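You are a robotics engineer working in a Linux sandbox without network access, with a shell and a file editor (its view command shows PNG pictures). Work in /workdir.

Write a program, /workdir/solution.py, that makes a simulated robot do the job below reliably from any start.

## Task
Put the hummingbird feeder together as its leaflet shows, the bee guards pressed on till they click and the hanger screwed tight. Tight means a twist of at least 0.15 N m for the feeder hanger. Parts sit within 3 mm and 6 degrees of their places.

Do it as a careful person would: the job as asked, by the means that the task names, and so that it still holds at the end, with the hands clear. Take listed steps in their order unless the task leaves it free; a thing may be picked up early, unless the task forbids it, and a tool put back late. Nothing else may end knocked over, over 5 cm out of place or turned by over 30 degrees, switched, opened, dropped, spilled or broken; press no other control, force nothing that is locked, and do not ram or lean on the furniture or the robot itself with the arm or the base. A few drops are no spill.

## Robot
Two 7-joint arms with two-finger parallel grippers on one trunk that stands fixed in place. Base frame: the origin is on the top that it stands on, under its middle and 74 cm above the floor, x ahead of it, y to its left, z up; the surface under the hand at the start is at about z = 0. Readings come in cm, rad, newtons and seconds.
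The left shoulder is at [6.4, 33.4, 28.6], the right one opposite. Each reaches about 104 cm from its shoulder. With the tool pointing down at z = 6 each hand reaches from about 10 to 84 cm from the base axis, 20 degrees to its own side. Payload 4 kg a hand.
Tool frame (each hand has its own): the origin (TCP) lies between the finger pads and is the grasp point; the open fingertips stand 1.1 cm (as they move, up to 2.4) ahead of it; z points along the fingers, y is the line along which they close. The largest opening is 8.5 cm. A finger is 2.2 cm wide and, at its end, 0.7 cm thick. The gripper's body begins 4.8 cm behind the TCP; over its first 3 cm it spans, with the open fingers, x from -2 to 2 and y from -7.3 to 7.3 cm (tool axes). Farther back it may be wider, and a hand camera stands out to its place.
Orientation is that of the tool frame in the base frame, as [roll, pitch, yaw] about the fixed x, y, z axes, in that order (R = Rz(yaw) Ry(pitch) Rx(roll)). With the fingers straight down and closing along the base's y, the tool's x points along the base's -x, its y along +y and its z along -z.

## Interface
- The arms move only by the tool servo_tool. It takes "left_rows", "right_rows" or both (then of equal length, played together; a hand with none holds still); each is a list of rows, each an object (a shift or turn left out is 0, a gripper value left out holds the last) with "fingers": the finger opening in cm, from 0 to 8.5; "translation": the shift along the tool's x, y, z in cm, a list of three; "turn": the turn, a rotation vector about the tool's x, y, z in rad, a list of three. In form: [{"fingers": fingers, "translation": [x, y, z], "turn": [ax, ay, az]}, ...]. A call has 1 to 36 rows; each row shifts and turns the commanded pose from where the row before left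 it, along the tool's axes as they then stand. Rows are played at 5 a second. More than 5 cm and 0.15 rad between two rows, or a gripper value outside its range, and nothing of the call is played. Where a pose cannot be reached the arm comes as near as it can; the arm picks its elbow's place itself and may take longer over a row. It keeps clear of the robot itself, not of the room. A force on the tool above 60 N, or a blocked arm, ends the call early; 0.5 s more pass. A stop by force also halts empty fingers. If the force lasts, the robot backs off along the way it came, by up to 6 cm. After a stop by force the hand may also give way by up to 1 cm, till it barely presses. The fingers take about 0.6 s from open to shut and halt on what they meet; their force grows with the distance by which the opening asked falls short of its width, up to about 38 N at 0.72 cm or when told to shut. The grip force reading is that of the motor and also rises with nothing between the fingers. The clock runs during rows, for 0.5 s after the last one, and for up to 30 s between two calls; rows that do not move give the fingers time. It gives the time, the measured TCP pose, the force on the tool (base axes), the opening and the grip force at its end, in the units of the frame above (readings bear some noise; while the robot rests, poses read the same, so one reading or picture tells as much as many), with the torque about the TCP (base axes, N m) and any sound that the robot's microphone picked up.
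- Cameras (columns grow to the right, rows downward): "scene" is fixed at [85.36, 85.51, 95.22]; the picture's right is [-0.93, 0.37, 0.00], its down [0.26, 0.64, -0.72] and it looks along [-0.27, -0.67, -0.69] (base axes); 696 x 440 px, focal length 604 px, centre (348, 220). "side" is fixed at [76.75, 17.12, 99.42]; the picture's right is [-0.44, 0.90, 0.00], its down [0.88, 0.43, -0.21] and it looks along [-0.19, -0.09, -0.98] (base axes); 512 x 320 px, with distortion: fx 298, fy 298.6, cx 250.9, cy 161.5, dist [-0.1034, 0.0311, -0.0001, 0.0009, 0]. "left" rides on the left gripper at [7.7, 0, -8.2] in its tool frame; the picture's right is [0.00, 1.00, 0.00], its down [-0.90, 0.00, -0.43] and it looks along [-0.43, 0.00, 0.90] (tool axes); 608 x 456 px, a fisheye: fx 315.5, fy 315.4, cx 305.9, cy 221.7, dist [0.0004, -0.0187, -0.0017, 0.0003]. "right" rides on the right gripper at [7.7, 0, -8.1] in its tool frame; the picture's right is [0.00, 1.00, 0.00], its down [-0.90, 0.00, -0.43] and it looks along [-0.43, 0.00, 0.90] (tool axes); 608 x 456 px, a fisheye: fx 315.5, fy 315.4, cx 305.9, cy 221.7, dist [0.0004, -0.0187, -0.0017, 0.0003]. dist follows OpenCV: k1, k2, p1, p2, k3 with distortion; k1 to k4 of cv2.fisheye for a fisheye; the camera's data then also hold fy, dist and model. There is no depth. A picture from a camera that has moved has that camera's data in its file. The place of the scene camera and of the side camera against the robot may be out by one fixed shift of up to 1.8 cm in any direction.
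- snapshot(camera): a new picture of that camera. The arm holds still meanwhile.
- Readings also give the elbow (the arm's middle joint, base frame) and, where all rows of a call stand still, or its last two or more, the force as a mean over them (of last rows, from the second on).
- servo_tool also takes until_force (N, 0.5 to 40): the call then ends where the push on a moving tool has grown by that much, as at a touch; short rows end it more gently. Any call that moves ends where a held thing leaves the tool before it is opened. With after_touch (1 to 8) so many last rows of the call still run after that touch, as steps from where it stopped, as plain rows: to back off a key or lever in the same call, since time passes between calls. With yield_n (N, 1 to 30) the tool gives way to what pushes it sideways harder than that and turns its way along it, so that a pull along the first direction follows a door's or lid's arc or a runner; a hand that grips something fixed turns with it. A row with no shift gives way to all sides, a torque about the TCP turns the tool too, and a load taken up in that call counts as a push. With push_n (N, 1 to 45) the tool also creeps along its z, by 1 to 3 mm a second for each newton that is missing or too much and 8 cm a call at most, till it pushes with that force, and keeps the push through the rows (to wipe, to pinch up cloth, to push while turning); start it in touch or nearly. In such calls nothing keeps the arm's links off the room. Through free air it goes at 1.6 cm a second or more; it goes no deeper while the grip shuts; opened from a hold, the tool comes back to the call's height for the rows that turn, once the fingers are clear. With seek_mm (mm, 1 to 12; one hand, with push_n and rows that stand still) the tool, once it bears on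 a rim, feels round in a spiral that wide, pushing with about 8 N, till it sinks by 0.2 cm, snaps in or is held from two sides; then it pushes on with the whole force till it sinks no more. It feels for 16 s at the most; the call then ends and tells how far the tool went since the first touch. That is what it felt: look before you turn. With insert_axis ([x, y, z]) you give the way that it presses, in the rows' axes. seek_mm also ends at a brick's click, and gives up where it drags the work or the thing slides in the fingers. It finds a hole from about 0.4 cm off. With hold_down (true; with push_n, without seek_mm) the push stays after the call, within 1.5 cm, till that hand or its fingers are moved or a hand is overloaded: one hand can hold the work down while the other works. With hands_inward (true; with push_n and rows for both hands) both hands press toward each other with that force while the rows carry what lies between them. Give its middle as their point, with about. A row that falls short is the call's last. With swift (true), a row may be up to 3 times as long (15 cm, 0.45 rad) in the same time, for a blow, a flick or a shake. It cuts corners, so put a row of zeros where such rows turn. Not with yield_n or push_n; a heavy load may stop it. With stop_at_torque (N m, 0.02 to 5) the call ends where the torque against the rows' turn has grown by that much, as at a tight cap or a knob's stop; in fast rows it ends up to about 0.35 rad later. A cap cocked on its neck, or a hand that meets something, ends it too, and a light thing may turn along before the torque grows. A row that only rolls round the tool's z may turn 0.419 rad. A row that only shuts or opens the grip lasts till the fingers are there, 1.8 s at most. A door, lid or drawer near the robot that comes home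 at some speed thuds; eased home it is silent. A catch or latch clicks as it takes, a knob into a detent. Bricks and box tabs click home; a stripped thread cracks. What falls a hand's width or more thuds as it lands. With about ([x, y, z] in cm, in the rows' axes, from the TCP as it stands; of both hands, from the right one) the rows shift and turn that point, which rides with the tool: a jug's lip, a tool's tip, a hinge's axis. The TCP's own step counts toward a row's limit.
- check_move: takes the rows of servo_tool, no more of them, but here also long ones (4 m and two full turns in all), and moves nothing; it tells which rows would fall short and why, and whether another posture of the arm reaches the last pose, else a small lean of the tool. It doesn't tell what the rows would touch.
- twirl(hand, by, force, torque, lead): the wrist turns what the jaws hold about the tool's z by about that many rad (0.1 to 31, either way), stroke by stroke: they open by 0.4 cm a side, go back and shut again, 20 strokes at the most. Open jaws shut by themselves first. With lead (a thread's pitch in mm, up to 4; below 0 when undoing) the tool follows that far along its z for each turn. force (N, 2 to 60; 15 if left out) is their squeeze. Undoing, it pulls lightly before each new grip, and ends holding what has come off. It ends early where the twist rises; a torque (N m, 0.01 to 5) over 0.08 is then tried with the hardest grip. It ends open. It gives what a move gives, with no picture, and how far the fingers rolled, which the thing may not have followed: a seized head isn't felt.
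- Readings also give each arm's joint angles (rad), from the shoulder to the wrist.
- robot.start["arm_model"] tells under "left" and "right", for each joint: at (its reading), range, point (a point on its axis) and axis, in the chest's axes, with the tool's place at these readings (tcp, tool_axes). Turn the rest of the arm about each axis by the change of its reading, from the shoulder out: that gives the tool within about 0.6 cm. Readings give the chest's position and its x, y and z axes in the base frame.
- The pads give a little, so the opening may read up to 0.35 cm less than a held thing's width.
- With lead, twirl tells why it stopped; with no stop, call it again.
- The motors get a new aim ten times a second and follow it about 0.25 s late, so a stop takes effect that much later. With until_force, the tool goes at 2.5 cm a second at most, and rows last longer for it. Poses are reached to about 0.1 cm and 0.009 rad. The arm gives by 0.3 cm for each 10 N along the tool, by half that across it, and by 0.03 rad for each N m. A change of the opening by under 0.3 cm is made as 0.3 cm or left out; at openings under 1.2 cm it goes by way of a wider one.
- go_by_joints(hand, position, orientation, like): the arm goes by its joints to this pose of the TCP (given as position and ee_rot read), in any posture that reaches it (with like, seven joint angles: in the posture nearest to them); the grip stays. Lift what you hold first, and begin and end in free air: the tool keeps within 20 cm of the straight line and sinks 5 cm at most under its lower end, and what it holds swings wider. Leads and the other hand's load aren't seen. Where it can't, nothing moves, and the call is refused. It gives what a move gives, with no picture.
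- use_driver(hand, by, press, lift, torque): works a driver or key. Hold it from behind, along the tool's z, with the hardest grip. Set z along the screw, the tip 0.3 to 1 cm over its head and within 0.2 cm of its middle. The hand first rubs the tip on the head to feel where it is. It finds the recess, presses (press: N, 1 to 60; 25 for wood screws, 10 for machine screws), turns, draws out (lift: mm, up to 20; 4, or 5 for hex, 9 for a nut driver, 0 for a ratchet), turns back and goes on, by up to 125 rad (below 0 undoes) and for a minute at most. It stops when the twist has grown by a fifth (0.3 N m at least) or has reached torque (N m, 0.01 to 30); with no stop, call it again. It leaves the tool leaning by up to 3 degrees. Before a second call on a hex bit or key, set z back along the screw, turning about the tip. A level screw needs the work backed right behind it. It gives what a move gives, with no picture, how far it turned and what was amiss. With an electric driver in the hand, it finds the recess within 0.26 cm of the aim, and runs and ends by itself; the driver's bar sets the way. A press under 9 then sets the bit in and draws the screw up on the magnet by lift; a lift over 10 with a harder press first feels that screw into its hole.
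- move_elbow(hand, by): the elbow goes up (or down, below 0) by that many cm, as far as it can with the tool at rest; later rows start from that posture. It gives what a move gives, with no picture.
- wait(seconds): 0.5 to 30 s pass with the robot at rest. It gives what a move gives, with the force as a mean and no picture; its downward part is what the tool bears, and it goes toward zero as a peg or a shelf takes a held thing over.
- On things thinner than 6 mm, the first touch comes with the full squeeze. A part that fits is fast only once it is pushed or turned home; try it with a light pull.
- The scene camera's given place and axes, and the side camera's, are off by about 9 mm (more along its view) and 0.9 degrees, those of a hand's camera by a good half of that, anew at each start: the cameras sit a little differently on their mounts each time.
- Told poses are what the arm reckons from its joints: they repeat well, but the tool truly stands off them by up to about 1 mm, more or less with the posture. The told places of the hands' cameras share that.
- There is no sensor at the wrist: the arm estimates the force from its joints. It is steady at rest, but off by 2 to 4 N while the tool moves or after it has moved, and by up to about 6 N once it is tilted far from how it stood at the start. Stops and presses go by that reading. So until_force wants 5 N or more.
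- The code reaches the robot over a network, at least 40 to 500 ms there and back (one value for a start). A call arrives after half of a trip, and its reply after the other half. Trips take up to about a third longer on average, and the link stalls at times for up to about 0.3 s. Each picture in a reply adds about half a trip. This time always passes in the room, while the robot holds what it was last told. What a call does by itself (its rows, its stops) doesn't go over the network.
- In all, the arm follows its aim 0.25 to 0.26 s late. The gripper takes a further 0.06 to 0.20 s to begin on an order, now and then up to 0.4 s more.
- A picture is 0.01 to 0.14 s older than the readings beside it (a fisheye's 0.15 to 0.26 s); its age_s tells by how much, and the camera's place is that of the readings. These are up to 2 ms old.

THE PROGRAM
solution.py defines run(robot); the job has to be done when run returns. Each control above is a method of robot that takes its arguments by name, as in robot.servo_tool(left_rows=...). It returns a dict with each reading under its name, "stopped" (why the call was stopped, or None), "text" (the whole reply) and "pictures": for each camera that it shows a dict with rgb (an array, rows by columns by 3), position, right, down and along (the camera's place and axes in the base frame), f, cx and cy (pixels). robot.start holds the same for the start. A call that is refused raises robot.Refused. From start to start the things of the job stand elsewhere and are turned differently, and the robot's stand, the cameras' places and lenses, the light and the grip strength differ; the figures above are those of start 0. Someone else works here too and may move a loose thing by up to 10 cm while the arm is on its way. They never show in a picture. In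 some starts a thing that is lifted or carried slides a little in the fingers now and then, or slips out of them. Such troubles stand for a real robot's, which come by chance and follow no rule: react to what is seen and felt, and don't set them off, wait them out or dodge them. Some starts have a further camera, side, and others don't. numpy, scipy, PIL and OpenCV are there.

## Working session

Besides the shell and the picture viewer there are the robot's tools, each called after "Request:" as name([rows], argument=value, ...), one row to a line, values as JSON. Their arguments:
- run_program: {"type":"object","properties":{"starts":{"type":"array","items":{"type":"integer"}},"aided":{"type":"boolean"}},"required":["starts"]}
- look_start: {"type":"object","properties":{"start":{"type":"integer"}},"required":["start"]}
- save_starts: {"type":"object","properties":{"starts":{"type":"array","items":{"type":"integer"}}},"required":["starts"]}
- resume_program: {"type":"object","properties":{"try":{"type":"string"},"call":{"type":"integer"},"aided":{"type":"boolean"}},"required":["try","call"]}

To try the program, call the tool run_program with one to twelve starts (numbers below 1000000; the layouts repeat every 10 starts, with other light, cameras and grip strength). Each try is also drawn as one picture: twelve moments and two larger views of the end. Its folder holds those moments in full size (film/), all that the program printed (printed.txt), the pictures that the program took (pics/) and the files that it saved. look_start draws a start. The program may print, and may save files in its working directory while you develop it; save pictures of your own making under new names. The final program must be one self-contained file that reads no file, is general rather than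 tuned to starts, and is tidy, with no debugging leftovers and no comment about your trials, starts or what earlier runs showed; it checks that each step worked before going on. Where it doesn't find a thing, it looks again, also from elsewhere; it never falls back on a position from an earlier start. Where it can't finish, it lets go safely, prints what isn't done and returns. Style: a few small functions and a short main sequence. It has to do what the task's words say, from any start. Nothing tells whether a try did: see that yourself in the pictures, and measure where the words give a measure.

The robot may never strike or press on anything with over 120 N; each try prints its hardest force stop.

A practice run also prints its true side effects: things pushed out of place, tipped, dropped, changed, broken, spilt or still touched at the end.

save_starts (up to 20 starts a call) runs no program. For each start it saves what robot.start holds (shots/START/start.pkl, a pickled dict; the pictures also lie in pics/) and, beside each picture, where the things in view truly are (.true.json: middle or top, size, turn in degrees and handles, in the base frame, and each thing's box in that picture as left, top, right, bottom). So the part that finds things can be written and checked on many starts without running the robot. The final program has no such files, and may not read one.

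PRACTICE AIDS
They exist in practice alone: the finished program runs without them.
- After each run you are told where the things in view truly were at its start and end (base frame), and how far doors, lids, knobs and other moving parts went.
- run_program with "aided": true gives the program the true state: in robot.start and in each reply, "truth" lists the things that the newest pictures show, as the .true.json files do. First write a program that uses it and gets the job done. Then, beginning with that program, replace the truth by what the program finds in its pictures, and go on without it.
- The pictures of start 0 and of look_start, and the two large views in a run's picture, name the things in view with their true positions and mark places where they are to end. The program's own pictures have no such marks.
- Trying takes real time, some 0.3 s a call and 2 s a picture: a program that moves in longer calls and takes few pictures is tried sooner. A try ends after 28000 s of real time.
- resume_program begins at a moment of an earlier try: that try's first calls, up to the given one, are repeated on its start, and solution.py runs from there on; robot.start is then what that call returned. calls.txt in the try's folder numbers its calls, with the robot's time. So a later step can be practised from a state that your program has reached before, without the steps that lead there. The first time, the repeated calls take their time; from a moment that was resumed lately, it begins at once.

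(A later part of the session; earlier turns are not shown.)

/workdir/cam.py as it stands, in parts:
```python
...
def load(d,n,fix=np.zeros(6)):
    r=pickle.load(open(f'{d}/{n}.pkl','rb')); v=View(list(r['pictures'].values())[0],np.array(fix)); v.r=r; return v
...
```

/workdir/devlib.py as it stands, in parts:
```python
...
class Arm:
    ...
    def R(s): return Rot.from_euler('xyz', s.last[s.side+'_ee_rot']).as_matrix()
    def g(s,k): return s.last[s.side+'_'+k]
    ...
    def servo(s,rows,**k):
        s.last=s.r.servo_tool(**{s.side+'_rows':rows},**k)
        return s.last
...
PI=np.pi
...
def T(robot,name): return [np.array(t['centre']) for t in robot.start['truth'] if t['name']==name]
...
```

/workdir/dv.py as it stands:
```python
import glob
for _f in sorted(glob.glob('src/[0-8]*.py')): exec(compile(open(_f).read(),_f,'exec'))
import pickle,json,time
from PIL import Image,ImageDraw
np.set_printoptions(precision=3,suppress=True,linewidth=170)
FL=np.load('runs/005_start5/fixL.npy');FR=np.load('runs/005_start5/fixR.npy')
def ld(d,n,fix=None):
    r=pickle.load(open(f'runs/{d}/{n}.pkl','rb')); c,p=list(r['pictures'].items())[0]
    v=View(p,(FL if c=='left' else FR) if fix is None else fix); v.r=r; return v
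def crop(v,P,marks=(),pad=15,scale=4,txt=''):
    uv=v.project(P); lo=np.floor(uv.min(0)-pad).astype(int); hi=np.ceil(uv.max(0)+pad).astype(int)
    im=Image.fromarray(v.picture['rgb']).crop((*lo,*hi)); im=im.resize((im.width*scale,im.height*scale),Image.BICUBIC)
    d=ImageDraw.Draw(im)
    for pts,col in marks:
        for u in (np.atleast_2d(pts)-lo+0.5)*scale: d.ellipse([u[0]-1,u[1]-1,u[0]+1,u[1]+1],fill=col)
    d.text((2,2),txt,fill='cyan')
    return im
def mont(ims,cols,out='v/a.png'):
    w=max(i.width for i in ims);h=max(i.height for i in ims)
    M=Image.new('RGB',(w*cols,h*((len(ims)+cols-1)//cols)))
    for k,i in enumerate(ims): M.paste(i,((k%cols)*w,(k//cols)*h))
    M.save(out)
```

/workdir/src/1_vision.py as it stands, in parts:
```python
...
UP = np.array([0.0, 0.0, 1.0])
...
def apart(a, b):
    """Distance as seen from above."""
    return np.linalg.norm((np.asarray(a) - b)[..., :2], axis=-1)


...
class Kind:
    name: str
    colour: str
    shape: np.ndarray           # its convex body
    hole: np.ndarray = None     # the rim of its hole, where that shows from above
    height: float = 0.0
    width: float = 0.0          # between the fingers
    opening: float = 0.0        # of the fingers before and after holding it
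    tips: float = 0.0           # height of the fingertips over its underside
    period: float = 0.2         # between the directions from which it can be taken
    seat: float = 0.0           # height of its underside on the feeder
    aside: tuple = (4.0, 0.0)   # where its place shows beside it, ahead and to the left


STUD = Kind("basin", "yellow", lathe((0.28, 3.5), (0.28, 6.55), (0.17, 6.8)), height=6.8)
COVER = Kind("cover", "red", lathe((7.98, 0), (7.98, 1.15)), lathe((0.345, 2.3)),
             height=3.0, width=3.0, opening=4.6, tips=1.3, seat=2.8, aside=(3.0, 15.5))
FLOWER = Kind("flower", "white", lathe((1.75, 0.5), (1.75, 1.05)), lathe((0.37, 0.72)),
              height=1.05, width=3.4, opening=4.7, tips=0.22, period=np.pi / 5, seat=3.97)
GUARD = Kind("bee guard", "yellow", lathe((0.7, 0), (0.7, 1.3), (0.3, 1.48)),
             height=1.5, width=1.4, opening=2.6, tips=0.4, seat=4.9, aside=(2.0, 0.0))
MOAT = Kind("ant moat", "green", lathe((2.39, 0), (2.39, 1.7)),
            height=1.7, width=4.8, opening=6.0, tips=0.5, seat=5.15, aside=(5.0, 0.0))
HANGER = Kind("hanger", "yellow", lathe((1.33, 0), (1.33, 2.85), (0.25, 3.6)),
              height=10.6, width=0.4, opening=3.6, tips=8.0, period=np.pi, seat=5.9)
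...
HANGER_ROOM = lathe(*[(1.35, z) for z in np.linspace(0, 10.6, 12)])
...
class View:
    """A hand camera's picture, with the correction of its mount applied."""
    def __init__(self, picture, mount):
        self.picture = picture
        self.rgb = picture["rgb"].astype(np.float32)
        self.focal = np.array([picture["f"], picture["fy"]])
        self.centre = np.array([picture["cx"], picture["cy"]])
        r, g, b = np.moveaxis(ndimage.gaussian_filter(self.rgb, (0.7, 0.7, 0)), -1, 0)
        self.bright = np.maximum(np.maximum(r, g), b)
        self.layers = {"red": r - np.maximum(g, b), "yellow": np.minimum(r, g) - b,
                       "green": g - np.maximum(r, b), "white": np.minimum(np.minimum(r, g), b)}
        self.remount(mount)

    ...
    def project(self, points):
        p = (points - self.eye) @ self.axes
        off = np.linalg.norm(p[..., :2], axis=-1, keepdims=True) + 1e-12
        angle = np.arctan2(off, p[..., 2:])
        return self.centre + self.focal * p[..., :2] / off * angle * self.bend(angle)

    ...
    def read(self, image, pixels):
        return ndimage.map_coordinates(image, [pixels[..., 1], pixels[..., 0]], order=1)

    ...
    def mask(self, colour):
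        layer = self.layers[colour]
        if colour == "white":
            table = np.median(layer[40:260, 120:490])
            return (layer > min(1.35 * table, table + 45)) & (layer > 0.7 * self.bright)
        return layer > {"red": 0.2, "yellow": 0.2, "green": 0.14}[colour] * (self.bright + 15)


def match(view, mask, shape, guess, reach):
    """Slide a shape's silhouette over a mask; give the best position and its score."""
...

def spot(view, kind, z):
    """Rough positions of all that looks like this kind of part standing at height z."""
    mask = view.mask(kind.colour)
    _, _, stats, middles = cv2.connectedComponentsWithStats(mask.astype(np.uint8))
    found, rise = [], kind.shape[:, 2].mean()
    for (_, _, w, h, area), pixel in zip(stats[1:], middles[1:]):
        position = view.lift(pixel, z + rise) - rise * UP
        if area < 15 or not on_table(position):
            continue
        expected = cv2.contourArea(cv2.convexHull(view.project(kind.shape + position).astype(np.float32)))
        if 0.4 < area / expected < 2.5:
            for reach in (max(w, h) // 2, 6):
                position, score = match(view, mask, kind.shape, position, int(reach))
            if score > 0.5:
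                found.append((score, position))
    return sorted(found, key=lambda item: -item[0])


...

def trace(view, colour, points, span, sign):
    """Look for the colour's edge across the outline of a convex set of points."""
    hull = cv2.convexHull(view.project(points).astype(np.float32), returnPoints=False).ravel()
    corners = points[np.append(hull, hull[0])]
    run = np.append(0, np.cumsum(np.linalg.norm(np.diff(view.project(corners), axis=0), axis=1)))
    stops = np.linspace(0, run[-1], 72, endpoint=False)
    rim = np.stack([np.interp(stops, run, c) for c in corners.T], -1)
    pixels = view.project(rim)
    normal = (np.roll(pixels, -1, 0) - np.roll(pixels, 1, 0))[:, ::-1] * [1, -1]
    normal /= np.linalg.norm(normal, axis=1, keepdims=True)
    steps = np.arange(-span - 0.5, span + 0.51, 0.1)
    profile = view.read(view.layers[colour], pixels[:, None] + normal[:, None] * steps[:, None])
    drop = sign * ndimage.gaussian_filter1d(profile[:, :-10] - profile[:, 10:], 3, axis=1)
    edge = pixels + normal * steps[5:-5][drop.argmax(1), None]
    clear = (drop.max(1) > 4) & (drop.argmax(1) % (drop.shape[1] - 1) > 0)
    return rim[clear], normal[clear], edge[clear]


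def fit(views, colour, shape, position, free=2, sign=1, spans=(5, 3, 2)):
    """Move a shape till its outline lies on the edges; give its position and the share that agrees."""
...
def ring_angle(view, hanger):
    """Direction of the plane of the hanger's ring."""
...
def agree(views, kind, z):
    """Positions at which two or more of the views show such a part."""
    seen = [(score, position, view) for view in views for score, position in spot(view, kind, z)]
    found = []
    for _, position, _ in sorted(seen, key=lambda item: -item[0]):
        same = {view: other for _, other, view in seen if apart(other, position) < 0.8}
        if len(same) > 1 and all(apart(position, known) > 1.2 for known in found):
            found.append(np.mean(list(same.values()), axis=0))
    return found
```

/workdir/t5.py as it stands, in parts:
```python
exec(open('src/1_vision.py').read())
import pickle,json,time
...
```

```bash
cd /workdir && for s in 0 5; do ls -l --time-style=full-iso runs/005_start$s/Rov.pkl runs/005_start$s/Lf7.pkl | awk '{print $7,$9}'; done; cat > dv2.py <<'EOF'
exec(open('dv.py').read())
import os
def lv(run,n):
    r=pickle.load(open(f'runs/{run}/view{n:03d}.pkl','rb')); p=dict(r['pic']); p['rgb']=cv2.imdecode(p['rgb'],1)
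    v=View(p,r['mount']); v.r=r; v.n=n; return v
def tr(v,name): return [t for t in v.r['truth'] if name in t['name']]
def full(v,scale=1.0,box=None):
    im=Image.fromarray(v.picture['rgb'])
    if box: im=im.crop(box)
    im=im.resize((int(im.width*scale),int(im.height*scale)),Image.BICUBIC); ImageDraw.Draw(im).text((3,3),str(v.n),fill='yellow'); return im
if __name__=='__main__' and len(__import__('sys').argv)>3 and __import__('sys').argv[0].endswith('dv2.py'):
    import sys
    # dv2.py run cols scale n[:x0,y0,x1,y1] ...
    mont([full(lv(sys.argv[1],int(a.split(':')[0])),float(sys.argv[3]),tuple(map(int,a.split(':')[1].split(','))) if ':' in a else None) for a in sys.argv[4:]],int(sys.argv[2]))
EOF
python3 dv2.py 013_start5 3 0.85 55 119 120 121 122 123 124 126 134
```

```text
11:16:27.370013663 runs/005_start0/Lf7.pkl
11:14:04.722394856 runs/005_start0/Rov.pkl
11:16:13.685140389 runs/005_start5/Lf7.pkl
11:14:04.152818580 runs/005_start5/Rov.pkl
```

View /workdir/v/a.png

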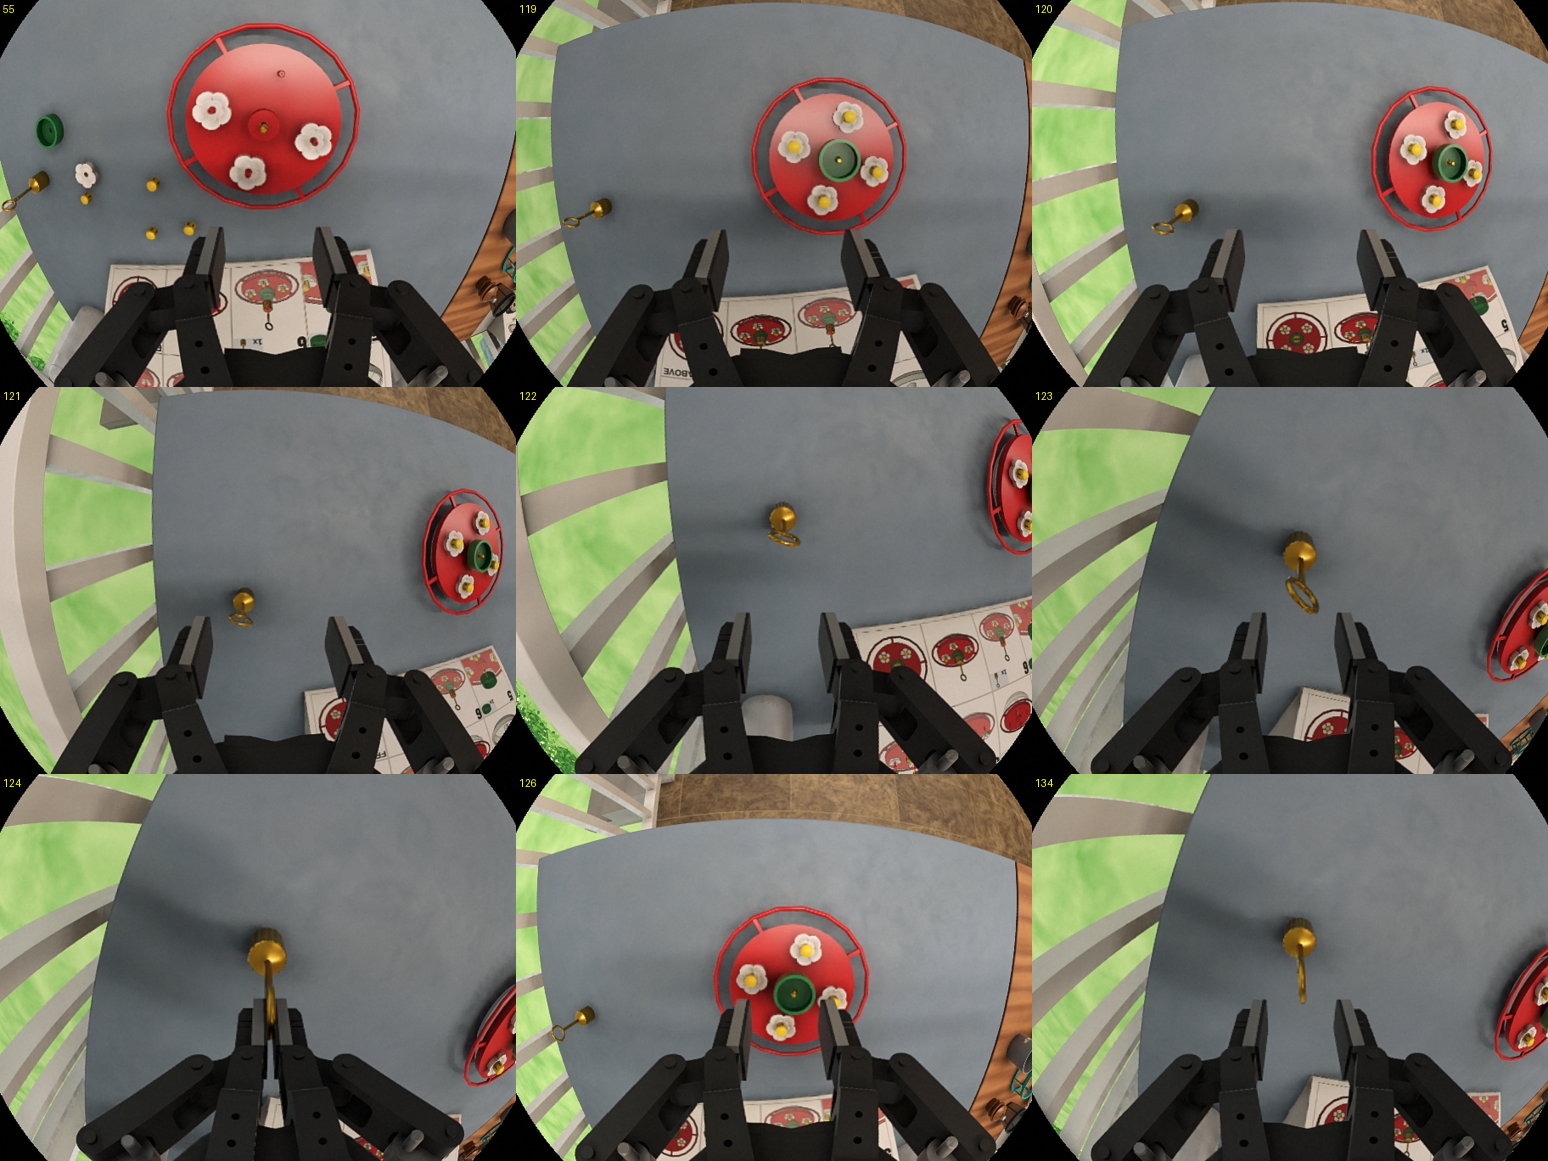

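```bash
cd /workdir && for r in 010 011 012; do echo $r; wc -l < runs/${r}_start5/calls.txt; tail -n 1 runs/${r}_start5/calls.txt; done; tail -n 22 runs/011_start5/solution.py; head -n 5 runs/011_start5/printed.txt | cut -c1-200; tail -n 12 runs/010_start5/printed.txt | cut -c1-160; tail -n 14 runs/010_start5/calls.txt | tr '\n' ';'
```

```text
010
330
330 403.8 s snapshot
011
387
387 491.7 s servo_tool
012
444
444 526.2 s snapshot
        e=a.p-p
        if np.abs(e).max()<0.025: break
    print('fine',i,np.round(e,2))
def tru(r,*names):
    for t in r.get('truth',[]):
        if any(n in t['name'] for n in names): print('   TRUE',t['name'],t['centre'],t['yaw'],t['tilt'],t['foot_top_z'],{k:v for k,v in t.items() if k not in('name','centre','yaw','tilt','foot_top_z','box','size')})
Z=np.array([0,0,1.])
def tn(r,name,p):
    t=min([t for t in r['truth'] if name in t['name']],key=lambda t:np.hypot(*(np.array(t['centre'])-p)[:2]))
    print('   TRUE',t['name'],t['centre'],t['yaw'],t['tilt'],t['foot_top_z'])
def run(robot):
    L,R=Arm(robot,'left'),Arm(robot,'right')
    L.last=robot.wait(seconds=0.5)
    def st(tag):
        r=robot.snapshot(camera='left')
        t={t['name']:t for t in r['truth']}
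        print(tag,L.g('position'),L.g('joint angles')[6],'F',L.g('wrist_force'),'T',L.g('ft_torque'),L.g('width'),(L.last['stopped'] or '')[:80],L.last.get('heard'),'|',[(t[n]['centre'],t[n]['yaw'],t[n]['tilt']) for n in ['feeder hanger','nectar basin','feeder cover'] if n in t])
    for stroke in range(8):
        for part in range(2):
            L.servo([{'turn':[0,0,PI/16],'translation':[0,0,0.05/16]}]*8); st(f's{stroke}')
        if stroke==0: pass
        L.grip(4.0); L.servo([{'turn':[0,0,-PI/8]}]*8); L.grip(0)
s0 [47.97, -4.32, 16.35] 0.641 F [0.2, -0.3, 0.4] T [0.15, 0.04, -0.01] 0.41  None | [([48.1, -4.2, 11.2], -90.0, 0), ([48.1, -4.2, 3.4], 59.0, 0), ([48.1, -4.2, 4.3], 88.0, 0)]
s0 [47.97, -4.27, 16.35] 2.019 F [0.8, 2.7, 0.3] T [-0.02, 0.16, 0.08] 0.41  None | [([48.0, -4.1, 11.2], -180.0, 0), ([48.0, -4.1, 3.4], 57.0, 0), ([48.0, -4.1, 4.3], 85.0, 0)]
grip left [47.95, -4.3, 16.34] [-3.14, 0.0, 3.138] F [0.7, 1.0, -0.5] T [-0.1, 0.12, 0.07] w 4.0 0.1  []
grip left [47.93, -4.3, 16.37] [3.14, -0.003, 0.0] F [0.4, 1.2, 0.3] T [0.04, -0.03, 0.05] w 0.41 35.6  []
s1 [47.91, -4.34, 16.36] 1.187 F [-0.3, 0.9, -0.8] T [0.0, -0.03, 0.01] 0.41  None | [([48.0, -4.2, 11.1], 90.0, 0), ([48.0, -4.2, 3.4], 57.0, 0), ([48.0, -4.2, 4.3], 85.0, 0)]
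left_elbow: [27.0, 15.19, 60.39]
right_position: [39.9, -34.89, 25.03]
right_ee_rot: [-3.14, 0.003, -0.001]
right_wrist_force: [-0.7, 0.2, -0.6]
right_mean force: [-0.73, 0.29, -0.64]
right_ft_torque: [0.2, -0.16, 0.06]
right_width: 4.52
right_grasp_force: 0.1
right_joint angles: [-0.052, 0.143, 0.01, 1.897, -0.003, 1.103, 0.063]
right_elbow: [12.0, -33.92, 70.21]
chest position: [0.01, 0.0, 28.58]
chest axes: [[1.0, 0.0, 0.0], [0.0, 1.0, 0.0], [0.0, 0.0, 1.0]]
317 390.1 s wait;318 390.3 s snapshot;319 391.5 s servo_tool;320 392.6 s wait;321 392.8 s snapshot;322 394.3 s servo_tool;323 397.1 s servo_tool;324 398.2 s wait;325 398.3 s snapshot;326 399.2 s servo_tool;327 400.0 s servo_tool;328 402.6 s servo_tool;329 403.7 s wait;330 403.8 s snapshot;
```

```bash
cd /workdir && cat devlib.py > solution.py && cat >> solution.py <<'EOF'
def run(robot):
    import time
    L=Arm(robot,'left')
    L.last=robot.wait(seconds=0.5); t0=time.time()
    def st(tag,snap=False):
        x=''
        if snap:
            r=robot.snapshot(camera='side')
            t={t['name']:t for t in r['truth']}
            h,b,c=[t[n] for n in ['feeder hanger','nectar basin','feeder cover']]
            x=('| rel',(h['yaw']-b['yaw'])%360,'basin',b['yaw'],b['centre'][:2],'hz',h['centre'][2],h['tilt'])
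        print(tag,L.last['time_s'],L.g('position'),'yaw %.2f'%L.g('ee_rot')[2],'F',L.g('wrist_force'),'Tz',L.g('ft_torque')[2],L.g('width'),(L.last['stopped'] or '')[:150],L.last.get('heard'),*x,'%.0f'%(time.time()-t0))
    u=np.array([42,-37.5,0]); u=u/np.linalg.norm(u)
    d=-0.95*Z-0.28*u
    for k in range(8):
        L.servo([{'fingers':0}]+[{'translation':list(L.R.T@d/2)}]*2); st('push')
        n=5 if k==0 else 10
        L.servo([{'turn':[0,0,PI/10]}]*n,stop_at_torque=0.14); st('turn',True)
        if L.last['stopped']:
            print(L.last['text'][:700])
            for j in range(4):
                L.servo([{'turn':[0,0,0.02]}]); st('nudge',j==3)
            if k>3: break
        L.servo([{'translation':list(-L.R.T@d/2)}]*2+[{'fingers':3.6}]+[{'turn':[0,0,-PI/8]}]*8); st('back')
EOF
```

```text
(no output)
```

Request:
resume_program(try="runs/010_start5", call=330, aided=true)

```text
start 5: the program ran to its end; ended at 458 s after 29 calls; force stops 0; side effects: hb hanger is still touched; picture: runs/014_start5/film.png
truly, at the start (base frame, cm): nectar basin middle [47.9, -4.2, 3.4], turned 61.0 degrees; feeder cover middle [45.6, -31.2, 1.5], turned 119.0 degrees; feeder flower middle [56.2, 10.0, 0.5], turned 83.0 degrees; feeder flower middle [58.6, 21.5, 0.5], turned 112.0 degrees; feeder flower middle [46.2, 10.8, 0.5], turned 128.0 degrees; feeder flower middle [46.0, 17.9, 0.5], turned 127.0 degrees; ant moat middle [48.5, 26.0, 0.9], turned 113.0 degrees; bee guard middle [40.1, 9.7, 0.8], turned 105.0 degrees; bee guard middle [37.8, 21.5, 0.8], turned 109.0 degrees; bee guard middle [33.5, 5.6, 0.8], turned 68.0 degrees; bee guard middle [32.4, 11.5, 0.8], turned 106.0 degrees; feeder hanger middle [40.8, 30.6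, 5.3], turned 74.0 degrees; feeder leaflet middle [17.7, -0.8, 13.3], turned 96.0 degrees
truly, at the end (base frame, cm): nectar basin middle [48.1, -4.2, 3.4], turned 61.0 degrees; feeder cover middle [48.0, -4.2, 4.3], turned 90.0 degrees; feeder flower middle [51.7, -0.5, 4.5], turned 67.0 degrees; feeder flower middle [44.5, -0.5, 4.5], turned 144.0 degrees; feeder flower middle [44.4, -7.9, 4.5], turned 143.0 degrees; feeder flower middle [51.7, -7.9, 4.5], turned 143.0 degrees; ant moat middle [48.0, -4.2, 6.1], turned 112.0 degrees; bee guard middle [51.8, -0.5, 5.5], turned 111.0 degrees; bee guard middle [44.4, -0.5, 5.5], turned 111.0 degrees; bee guard middle [44.3, -7.8, 5.5], turned 69.0 degrees; bee guard middle [51.7, -7.9, 5.6], turned 107.0 degrees; feeder hanger middle [48.1, -4.2, 11.0], turned 133.0 degrees; feeder leaflet middle [17.7, -0.8, 13.3], turned 96.0 degrees; pulp cup middle [32.0, -56.2, 3.5], turned 90.0 degrees; juicer auger middle [15.5, -55.8, 3.5], turned 90.0 degrees; juice cup middle [34.5, -66.8, 3.5], turned 90.0 degrees
.24, 16.36] yaw -1.57 F [1.5, 0.6, 13.8] Tz 0.12 0.41  None | rel 29.0 basin 61.0 [48.0, -4.2] hz 11.1 0 53
back 420.4 [47.94, -4.33, 16.37] yaw 1.57 F [-0.1, 0.4, -0.2] Tz -0.03 3.6  None 68
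push 422.0 [47.92, -4.31, 16.33] yaw 1.57 F [0.5, -0.5, 13.7] Tz 0.09 0.41  None 79
turn 424.9 [47.93, -4.23, 16.37] yaw -1.57 F [0.9, 2.3, 13.2] Tz 0.05 0.41  None | rel 209.0 basin 61.0 [48.0, -4.2] hz 11.1 0 112
back 429.1 [47.92, -4.4, 16.39] yaw 1.57 F [-0.4, 0.8, 0.8] Tz 0.08 3.6  None 124
push 430.7 [47.91, -4.36, 16.35] yaw 1.57 F [0.0, -0.5, 14.8] Tz 0.06 0.41  None 131
turn 434.9 [47.94, -4.24, 16.35] yaw -1.57 F [2.0, 0.5, 13.5] Tz 0.06 0.41  None | rel 29.0 basin 61.0 [48.0, -4.2] hz 11.0 0 167
back 439.0 [47.96, -4.37, 16.4] yaw 1.57 F [0.5, 1.4, -0.8] Tz -0.04 3.6  None 177
push 440.8 [47.93, -4.33, 16.36] yaw 1.57 F [0.5, 0.2, 12.9] Tz 0.05 0.41  None 186
turn 445.8 [47.94, -4.28, 16.37] yaw -1.57 F [1.2, -0.6, 12.5] Tz 0.12 0.41  None | rel 209.0 basin 61.0 [48.1, -4.2] hz 11.0 0 238
back 449.9 [47.89, -4.35, 16.38] yaw 1.57 F [0.8, 0.1, -0.4] Tz 0.01 3.6  None 250
push 451.5 [47.92, -4.28, 16.35] yaw 1.57 F [1.7, -1.7, 13.4] Tz 0.01 0.41  None 260
turn 454.7 [47.88, -4.29, 16.36] yaw -0.74 F [-1.1, 0.2, 0.0] Tz 0.09 0.41 stopped in row 8 (left hand): the torque grew by the amount asked; the commanded pose is now the measured one None | rel 77.0 basin 61.0 [48.0, -4.2] hz 11.0 0 287
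time_s: 454.7
left_position: [47.88, -4.29, 16.36]
left_ee_rot: [3.141, -0.016, -0.738]
left_wrist_force: [-1.1, 0.2, 0.0]
left_ft_torque: [0.06, 0.06, 0.09]
left_width: 0.41
left_grasp_force: 35.7
left_joint angles: [0.525, 0.738, -0.375, 1.299, 0.278, 1.14, -0.185]
left_elbow: [30.6, 19.39, 59.9]
right_position: [39.9, -34.9, 25.04]
right_ee_rot: [-3.14, 0.003, -0.002]
right_wrist_force: [-0.7, 0.3, -0.5]
right_ft_torque: [0.18, -0.16, 0.06]
right_width: 4.52
right_grasp_force: 0.1
right_joint angles: [-0.052, 0.143, 0.01, 1.897, -0.003, 1.103, 0.063]
right_elbow: [11.99, -33.91, 70.2]
left joints allow a turn about the tool's z of: [3.665, -3.665]
chest position: [0.01, 0.0, 28.58]
chest 
nudge 455.7 [47.91, -4.29, 16.36] yaw -0.76 F [0.4, 0.5, -0.2] Tz 0.17 0.41  None 292
nudge 456.5 [47.91, -4.29, 16.36] yaw -0.78 F [-0.1, 0.7, -0.4] Tz 0.15 0.41  None 297
nudge 457.3 [47.91, -4.29, 16.36] yaw -0.79 F [0.0, 0.7, -0.4] Tz 0.08 0.41  None 303
nudge 458.1 [47.91, -4.29, 16.36] yaw -0.82 F [0.2, 1.0, 0.3] Tz 0.13 0.41  None | rel 72.0 basin 61.0 [48.1, -4.2] hz 11.0 0 308
```

```bash
cd /workdir; ls runs; grep -E "^(push|turn|back|nudge)" runs/014_start5/printed.txt | cut -c1-230; ls src; cat src/2_hand.py | wc -l
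```

```text
002_start2
003_start2
004_start2
005_start0
005_start5
006_start5
007_start5
008_start5
009_start5
010_start5
011_start5
012_start5
013_start5
014_start5
push 406.2 [47.87, -4.24, 16.37] yaw 0.00 F [0.3, 1.8, 13.2] Tz 0.13 0.41  None 7
turn 407.9 [47.92, -4.21, 16.38] yaw -1.57 F [1.3, 0.7, 13.1] Tz 0.13 0.41  None | rel 209.0 basin 61.0 [48.0, -4.1] hz 11.2 0 18
back 411.9 [47.92, -4.46, 16.46] yaw 1.57 F [-0.4, 1.4, -0.9] Tz 0.12 3.6  None 26
push 413.5 [47.92, -4.26, 16.34] yaw 1.57 F [-0.1, -0.4, 14.1] Tz 0.18 0.41  None 31
turn 416.4 [47.95, -4.24, 16.36] yaw -1.57 F [1.5, 0.6, 13.8] Tz 0.12 0.41  None | rel 29.0 basin 61.0 [48.0, -4.2] hz 11.1 0 53
back 420.4 [47.94, -4.33, 16.37] yaw 1.57 F [-0.1, 0.4, -0.2] Tz -0.03 3.6  None 68
push 422.0 [47.92, -4.31, 16.33] yaw 1.57 F [0.5, -0.5, 13.7] Tz 0.09 0.41  None 79
turn 424.9 [47.93, -4.23, 16.37] yaw -1.57 F [0.9, 2.3, 13.2] Tz 0.05 0.41  None | rel 209.0 basin 61.0 [48.0, -4.2] hz 11.1 0 112
back 429.1 [47.92, -4.4, 16.39] yaw 1.57 F [-0.4, 0.8, 0.8] Tz 0.08 3.6  None 124
push 430.7 [47.91, -4.36, 16.35] yaw 1.57 F [0.0, -0.5, 14.8] Tz 0.06 0.41  None 131
turn 434.9 [47.94, -4.24, 16.35] yaw -1.57 F [2.0, 0.5, 13.5] Tz 0.06 0.41  None | rel 29.0 basin 61.0 [48.0, -4.2] hz 11.0 0 167
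back 439.0 [47.96, -4.37, 16.4] yaw 1.57 F [0.5, 1.4, -0.8] Tz -0.04 3.6  None 177
push 440.8 [47.93, -4.33, 16.36] yaw 1.57 F [0.5, 0.2, 12.9] Tz 0.05 0.41  None 186
turn 445.8 [47.94, -4.28, 16.37] yaw -1.57 F [1.2, -0.6, 12.5] Tz 0.12 0.41  None | rel 209.0 basin 61.0 [48.1, -4.2] hz 11.0 0 238
back 449.9 [47.89, -4.35, 16.38] yaw 1.57 F [0.8, 0.1, -0.4] Tz 0.01 3.6  None 250
push 451.5 [47.92, -4.28, 16.35] yaw 1.57 F [1.7, -1.7, 13.4] Tz 0.01 0.41  None 260
turn 454.7 [47.88, -4.29, 16.36] yaw -0.74 F [-1.1, 0.2, 0.0] Tz 0.09 0.41 stopped in row 8 (left hand): the torque grew by the amount asked; the commanded pose is now the measured one None | rel 77.0 basin 61.0 [48.0, -4.2] hz 11
nudge 455.7 [47.91, -4.29, 16.36] yaw -0.76 F [0.4, 0.5, -0.2] Tz 0.17 0.41  None 292
nudge 456.5 [47.91, -4.29, 16.36] yaw -0.78 F [-0.1, 0.7, -0.4] Tz 0.15 0.41  None 297
nudge 457.3 [47.91, -4.29, 16.36] yaw -0.79 F [0.0, 0.7, -0.4] Tz 0.08 0.41  None 303
nudge 458.1 [47.91, -4.29, 16.36] yaw -0.82 F [0.2, 1.0, 0.3] Tz 0.13 0.41  None | rel 72.0 basin 61.0 [48.1, -4.2] hz 11.0 0 308
1_vision.py
2_hand.py
3_steps.py
9_dev.py
122
```

```bash
cd /workdir && cat > t9.py <<'EOF'
exec(open('dv2.py').read())
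ims=[]
for n in [26,27,28,119,120,121,126,127,128,122,123,124,134,158,159,160,161,162,163]:
    v=lv('013_start5',n); t=tr(v,'hanger')
    if not t: print(n,'not in view'); continue
    t=t[0]; p=np.array([t['centre'][0]-0.1,t['centre'][1]-0.2,t['foot_top_z'][0]])
    f=spot(v,HANGER,p[2]); q,sh=fit([v],'yellow',HANGER.shape,p)
    print(n,v.r['tcp'].round(1),'true',p,t['yaw'],'spot',[(round(s,2),(a-p)[:2].round(2).tolist()) for s,a in f if apart(a,p)<4],'fit',(q-p)[:2],round(sh,2),'ring %.0f'%np.degrees(ring_angle(v,q)))
    uv=v.project(HANGER_ROOM+p); c=((uv.min(0)+uv.max(0))/2).astype(int); box=(c[0]-45,c[1]-45,c[0]+45,c[1]+45)
    a=Image.fromarray(v.picture['rgb']).crop(box); m=Image.fromarray((v.mask('yellow')*255).astype(np.uint8)).convert('RGB').crop(box)
    im=Image.new('RGB',(180,90)); im.paste(a,(0,0)); im.paste(m,(90,0)); im=im.resize((360,180),Image.BICUBIC); ImageDraw.Draw(im).text((2,2),str(n),fill='cyan'); ims.append(im)
mont(ims,4)
EOF
python3 t9.py; python3 -c "
import pickle
d=pickle.load(open('/workdir/shots/0/start.pkl','rb'));print([j['range'] for j in d['arm_model']['left']['joints']] if 'joints' in d['arm_model']['left'] else d['arm_model']['left'])" | cut -c1-900
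```

```text
26 [45.  2. 25.] true [40.7 30.4  0. ] 74.0 spot [(0.86, [0.27, 0.08])] fit [ 0.325 -0.001] 0.94 ring 76
27 [45.1 15.  25. ] true [40.7 30.4  0. ] 74.0 spot [(0.86, [0.19, 0.15])] fit [0.246 0.01 ] 0.83 ring 74
28 [45.1 28.  25. ] true [40.7 30.4  0. ] 74.0 spot [(0.77, [0.19, -0.04])] fit [0.179 0.017] 0.78 ring 74
119 [45.  2. 25.] true [40.7 30.4  0. ] 74.0 spot [(0.88, [0.24, 0.23])] fit [ 0.325 -0.008] 0.94 ring 74
120 [45. 15. 25.] true [40.7 30.4  0. ] 74.0 spot [(0.87, [0.16, 0.18])] fit [0.229 0.03 ] 0.88 ring 74
121 [45. 28. 25.] true [40.7 30.4  0. ] 74.0 spot [(0.79, [0.09, 0.1])] fit [0.163 0.041] 0.71 ring 74
126 [52. -3. 25.] true [41.3 30.7  0. ] 28.0 spot [] fit [ 0.373 -0.064] 0.93 ring 26
127 [52. 10. 25.] true [41.3 30.7  0. ] 28.0 spot [(0.87, [0.15, 0.18])] fit [0.23  0.029] 0.92 ring 26
128 [52.  22.9 25. ] true [41.3 30.7  0. ] 28.0 spot [] fit [0.053 0.104] 0.24 ring 30
122 [38.9 30.6 20.4] true [40.7 30.4  0. ] 74.0 spot [(0.79, [-0.24, -0.06])] fit [ 0.134 -0.013] 0.65 ring 74
123 [40.3 30.4 13.9] true [40.7 30.4  0. ] 74.0 spot [(0.87, [-0.06, -0.14])] fit [ 0.052 -0.008] 0.71 ring 74
124 [40.7 30.4 10.5] true [41.3 30.7  0. ] 28.0 spot [(0.89, [-0.05, -0.08])] fit [ 0.048 -0.018] 0.76 ring 30
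134 [40.8 30.6 14. ] true [41.3 30.7  0. ] 28.0 spot [(0.88, [-0.04, -0.05])] fit [ 0.062 -0.018] 0.76 ring 28
158 [40.8 30.6 13.9] true [41.3 30.7  0. ] 28.0 spot [(0.88, [-0.06, -0.07])] fit [ 0.048 -0.042] 0.81 ring 28
159 [41.4 30.6 10.4] true [41.4 30.6  0. ] 22.0 spot [(0.9, [-0.07, -0.05])] fit [-0.013 -0.03 ] 0.85 ring 24
160 [44.5 -6.  18.5] true [44.6 -6.   8.1] 22.0 spot [(0.94, [-0.06, 0.01])] fit [-0.038 -0.003] 0.96 ring 24
161 [45.2 -4.6 21.1] true [48.4 -4.5  5.9] 22.0 spot [(0.77, [-0.11, 0.0])] fit [-0.248 -0.033] 0.62 ring 22
162 [45.3 -4.5 21. ] true [48.4 -4.5  5.9] 22.0 spot [(0.75, [-0.28, -0.06])] fit [-0.266  0.006] 0.61 ring 22
163 [45.3 -4.5 21. ] true [48.1 -4.5  5.6] 15.0 spot [(0.78, [-0.16, -0.07])] fit [-0.218 -0.03 ] 0.58 ring 16
{'at': [0.83758, 0.47997, 1.42262, 1.63729, -0.47787, 1.44339, -2.50874], 'range': [[-3.05433, 3.05433], [-2.19911, 2.19911], [-3.05433, 3.05433], [0.03491, 2.53073], [-3.05433, 3.05433], [-2.04204, 2.04204], [-3.05433, 3.05433]], 'point': [[6.0, 33.0, -12.83], [6.4, 33.36, 0.0], [13.38, 26.57, 18.66], [20.18, 18.87, 37.03], [37.16, 30.61, 34.1], [45.65, 36.81, 32.75], [45.66, 36.8, 16.01]], 'axis': [[0.0, 0.0, -1.0], [0.743, 0.6693, 0.0], [0.3091, -0.3431, 0.887], [-0.4775, 0.7506, 0.4567], [0.8001, 0.5862, -0.1269], [-0.591, 0.8067, 0.0006], [-0.0002, 0.0006, -1.0]], 'slides': [False, False, False, False, False, False, False], 'tcp': [45.65, 36.81, 1.8], 'tool_axes': [[-1.0, 0.0006, 0.0002], [0.0006, 1.0, 0.0006], [-0.0002, 0.0006, -1.0]]}
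```

View /workdir/v/a.png

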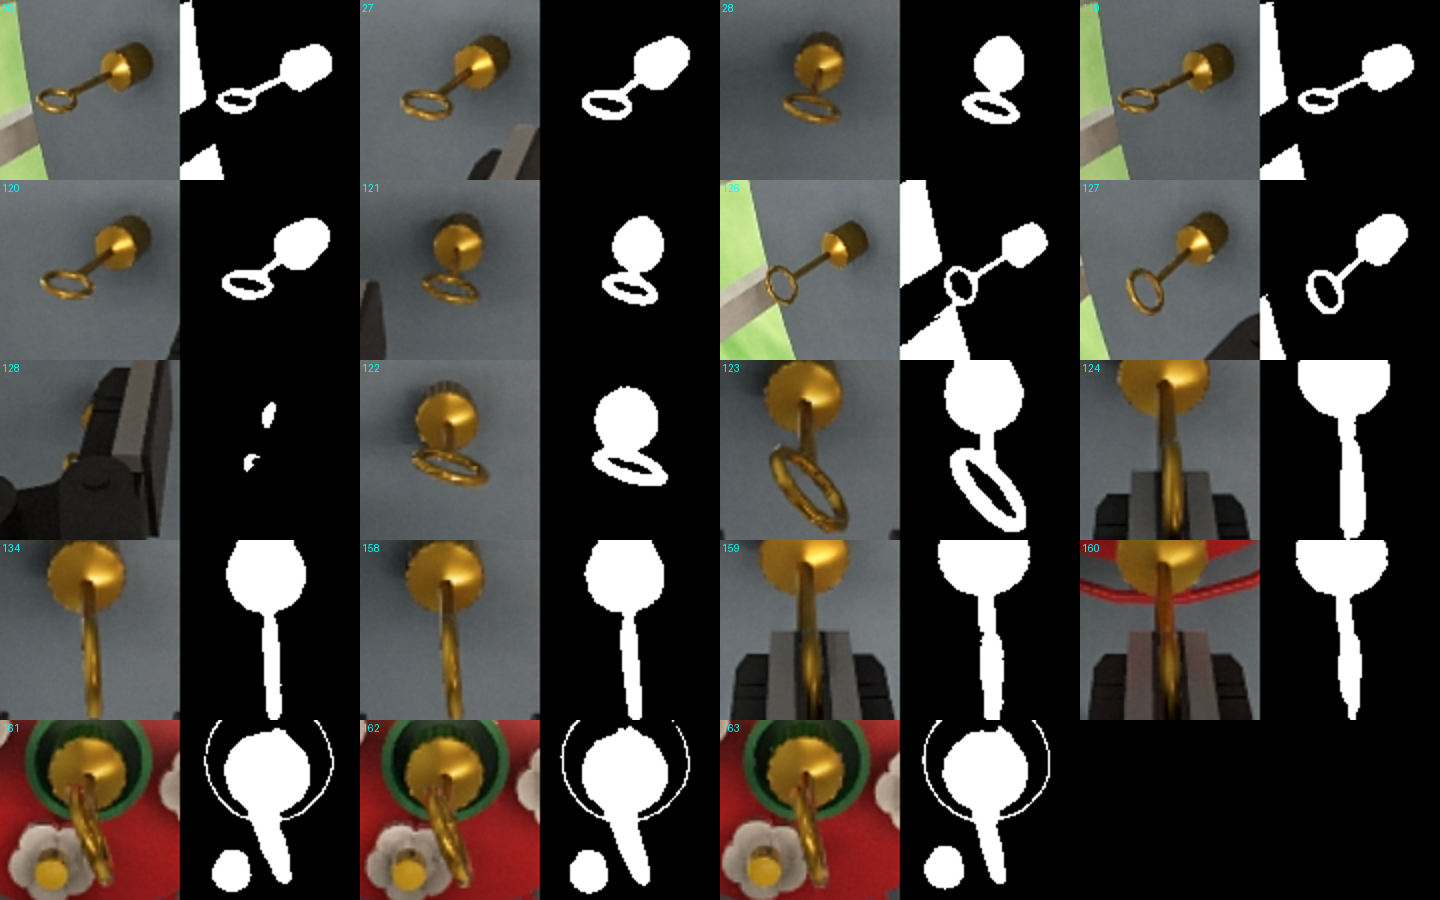

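```bash
cd /workdir && python3 - <<'EOF'
s=open('src/1_vision.py').read()
s=s.replace('''"yellow": np.minimum(r, g) - b,''','''"yellow": np.minimum(g, 3 * r - 2 * g) - b,''')
a=s.index('def spot('); b=s.index('def trace(')
s=s[:a]+'''def spot(view, kind, z):
    """Scores and rough positions of all that looks like this kind of part standing at height z."""
    mask, step = view.mask(kind.colour), max(kind.radius / 4, 0.15)
    grid = np.stack(np.meshgrid(np.arange(22, 76, step), np.arange(-48, 48, step), [z]), -1)[:, :, 0]
    plan = view.read(mask.astype(np.float32), view.project(grid + kind.shape.mean(0)))
    size = kind.radius / step
    blobs = ndimage.gaussian_filter(plan, 0.6 * size) - ndimage.gaussian_filter(plan, 1.5 * size)
    found = []
    for position in grid[(blobs == ndimage.maximum_filter(blobs, 9)) & (blobs > 0.25)]:
        for reach in (8 + int(12 * step), 4):
            position, score = match(view, mask, kind.shape, position, reach)
        if score > 0.5:
            found.append((score, position))
    return found


'''+s[b:]
s=s.replace('''    aside: tuple = (4.0, 0.0)   # where its place shows beside it, ahead and to the left
''','''    aside: tuple = (4.0, 0.0)   # where its place shows beside it, ahead and to the left

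    @property
    def radius(self):
        return self.shape[:, 0].max()
''')
s=s.replace('''if apart(other, position) < 0.8}''','''if apart(other, position) < 0.7 + kind.radius / 10}''')
s=s.replace('''all(apart(position, known) > 1.2 for known in found)''','''all(apart(position, known) > 0.7 + kind.radius for known in found)''')
open('src/1_vision.py','w').write(s)
EOF
cat > t10.py <<'EOF'
exec(open('dv2.py').read())
N={'feeder cover':COVER,'feeder flower':FLOWER,'bee guard':GUARD,'ant moat':MOAT,'feeder hanger':HANGER,'nectar basin':STUD}
tot={k.name:[0,0,0,[]] for k in N.values()}
for s in range(20):
    d=pickle.load(open(f'shots/{s}/start.pkl','rb'))
    T={}
    for c in d['pictures']:
        for t in json.load(open(f'shots/{s}/pics/000_{c}.true.json'))['things']: T[(t['name'],tuple(t['centre']))]=t
    for c in ['left','right']:
        v=View(d['pictures'][c],np.zeros(6)); t0=time.time()
        for n,k in N.items():
            f=spot(v,k,0); trs=[np.array([*t['centre'][:2],0]) for t in T.values() if t['name']==n]
            for q in trs:
                u=v.project(q+k.shape)
                if u[:,0].min()>30 and u[:,0].max()<578 and u[:,1].min()>10 and u[:,1].max()<265 and apart(q,v.eye)<36:
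                    g=[sc for sc,p in f if apart(p,q)<2.2]; tot[k.name][1]+=1; tot[k.name][0]+=bool(g); tot[k.name][3]+=g[:1]
                    if not g: print('miss',s,c,k.name,q,u.mean(0).round())
            tot[k.name][2]+=sum(min(apart(p,q) for q in trs)>2.2 for sc,p in f)
print(time.time()-t0)
for k,(a,b,c,g) in tot.items(): print(k,a,'/',b,'false',c,'scores',np.percentile(g,[0,10,50]))
for ns,z in [((9,10,11),0),((26,27,28),2.8),((73,74,75),2.8),((126,127,128),2.8)]:
    V=[lv('013_start5',n) for n in ns]
    print(ns,{k.name:np.round(agree(V,k,z if k is COVER else 0),1).tolist() for k in N.values()})
EOF
python3 t10.py
```

```text
miss 0 right basin [48.4 -3.8  0. ] [311. 229.]
miss 1 left basin [41.9 -7.2  0. ] [ 73. 114.]
miss 1 right basin [41.9 -7.2  0. ] [325. 124.]
miss 2 left basin [45.4 -2.8  0. ] [107. 208.]
miss 3 left ant moat [48.7 25.1  0. ] [281. 161.]
miss 3 left basin [46.9 -4.2  0. ] [ 71. 169.]
miss 3 right basin [46.9 -4.2  0. ] [367. 190.]
miss 4 left basin [45.6 -4.7  0. ] [ 67. 162.]
miss 5 left basin [47.9 -4.2  0. ] [108. 222.]
miss 5 right basin [47.9 -4.2  0. ] [381. 182.]
miss 6 left basin [45.7 -3.2  0. ] [ 52. 177.]
miss 6 right basin [45.7 -3.2  0. ] [331. 159.]
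miss 9 left basin [49.8 -5.3  0. ] [ 62. 188.]
miss 11 right basin [41.9 -7.2  0. ] [312. 186.]
miss 15 right basin [47.9 -4.2  0. ] [354. 102.]
miss 16 left basin [45.7 -3.2  0. ] [118. 198.]
miss 19 left basin [49.8 -5.3  0. ] [ 80. 180.]
0.23952651023864746
cover 14 / 14 false 9 scores [0.712 0.726 0.801]
flower 113 / 113 false 125 scores [0.736 0.793 0.853]
bee guard 147 / 147 false 279 scores [0.779 0.841 0.919]
ant moat 18 / 19 false 58 scores [0.6   0.776 0.887]
hanger 26 / 26 false 55 scores [0.731 0.756 0.827]
basin 16 / 32 false 972 scores [0.509 0.516 0.556]
(9, 10, 11) {'cover': [[45.3, -31.1, 0.0]], 'flower': [[56.6, 10.1, -0.0], [46.5, 10.9, -0.0], [46.4, 18.2, -0.0], [59.1, 21.6, -0.0]], 'bee guard': [[33.8, 5.8, 0.0], [38.4, 21.7, 0.0], [40.4, 9.9, 0.0], [32.9, 11.8, 0.0], [41.6, 30.6, 0.0], [27.6, -13.6, 0.0]], 'ant moat': [[49.0, 26.1, 0.0]], 'hanger': [[41.4, 31.0, -0.0], [61.6, -49.8, -0.0], [51.2, -49.7, -0.0]], 'basin': [[48.1, -4.0, 0.0], [26.9, -10.1, 0.0]]}
(26, 27, 28) {'cover': [[48.0, -4.6, 2.8]], 'flower': [[56.2, 9.6, -0.0], [46.1, 10.5, -0.0], [58.7, 21.2, -0.0], [46.0, 17.6, -0.0]], 'bee guard': [[37.8, 21.4, 0.0], [33.3, 5.4, 0.0], [32.3, 11.4, 0.0], [39.9, 9.5, 0.0], [41.2, 30.0, 0.0]], 'ant moat': [[48.5, 25.8, 0.0]], 'hanger': [[40.9, 30.5, -0.0]], 'basin': []}
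(73, 74, 75) {'cover': [[48.2, -4.6, 2.8]], 'flower': [], 'bee guard': [[39.9, 9.5, 0.0], [32.2, 11.3, 0.0], [37.8, 21.3, 0.0], [33.3, 5.4, 0.0], [71.9, -24.3, 0.0], [41.2, 30.0, 0.0]], 'ant moat': [[48.5, 25.7, -0.0]], 'hanger': [[40.9, 30.5, -0.0]], 'basin': []}
(126, 127, 128) {'cover': [[48.2, -4.4, 2.8]], 'flower': [], 'bee guard': [[71.8, -27.0, 0.0], [41.8, 30.4, 0.0]], 'ant moat': [], 'hanger': [[41.5, 30.8, -0.0]], 'basin': [[46.7, -9.8, 0.0], [43.0, -3.3, 0.0], [53.2, -6.2, -0.0], [49.5, 0.3, 0.0], [48.2, -4.5, -0.0], [70.2, -4.1, 0.0], [70.1, 11.4, 0.0]]}
```

```bash
cd /workdir && cat > t11.py <<'EOF'
exec(open('dv2.py').read())
ims=[]
for s in range(20):
    d=pickle.load(open(f'shots/{s}/start.pkl','rb'))
    for c in ['right']:
        T=[t for t in json.load(open(f'shots/{s}/pics/000_{c}.true.json'))['things'] if 'basin' in t['name']]
        if not T: continue
        v=View(d['pictures'][c],np.zeros(6)); p=np.array([*T[0]['centre'][:2],0])
        cc=v.project(p+4*UP).astype(int); box=(cc[0]-75,cc[1]-75,cc[0]+75,cc[1]+75)
        a=Image.fromarray(v.picture['rgb']).crop(box); m=Image.fromarray((v.mask('yellow')*255).astype(np.uint8)).convert('RGB').crop((cc[0]-25,cc[1]-25,cc[0]+25,cc[1]+25)).resize((150,150),0)
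        im=Image.new('RGB',(300,150)); im.paste(a,(0,0)); im.paste(m,(150,0))
        q,sc=match(v,v.mask('yellow'),STUD.shape,p,12)
        ImageDraw.Draw(im).text((2,2),'%d z%.0f %.2f'%(s,v.eye[2],sc),fill='cyan'); ims.append(im)
mont(ims,5)
EOF
python3 t11.py
```

```text
(no output)
```

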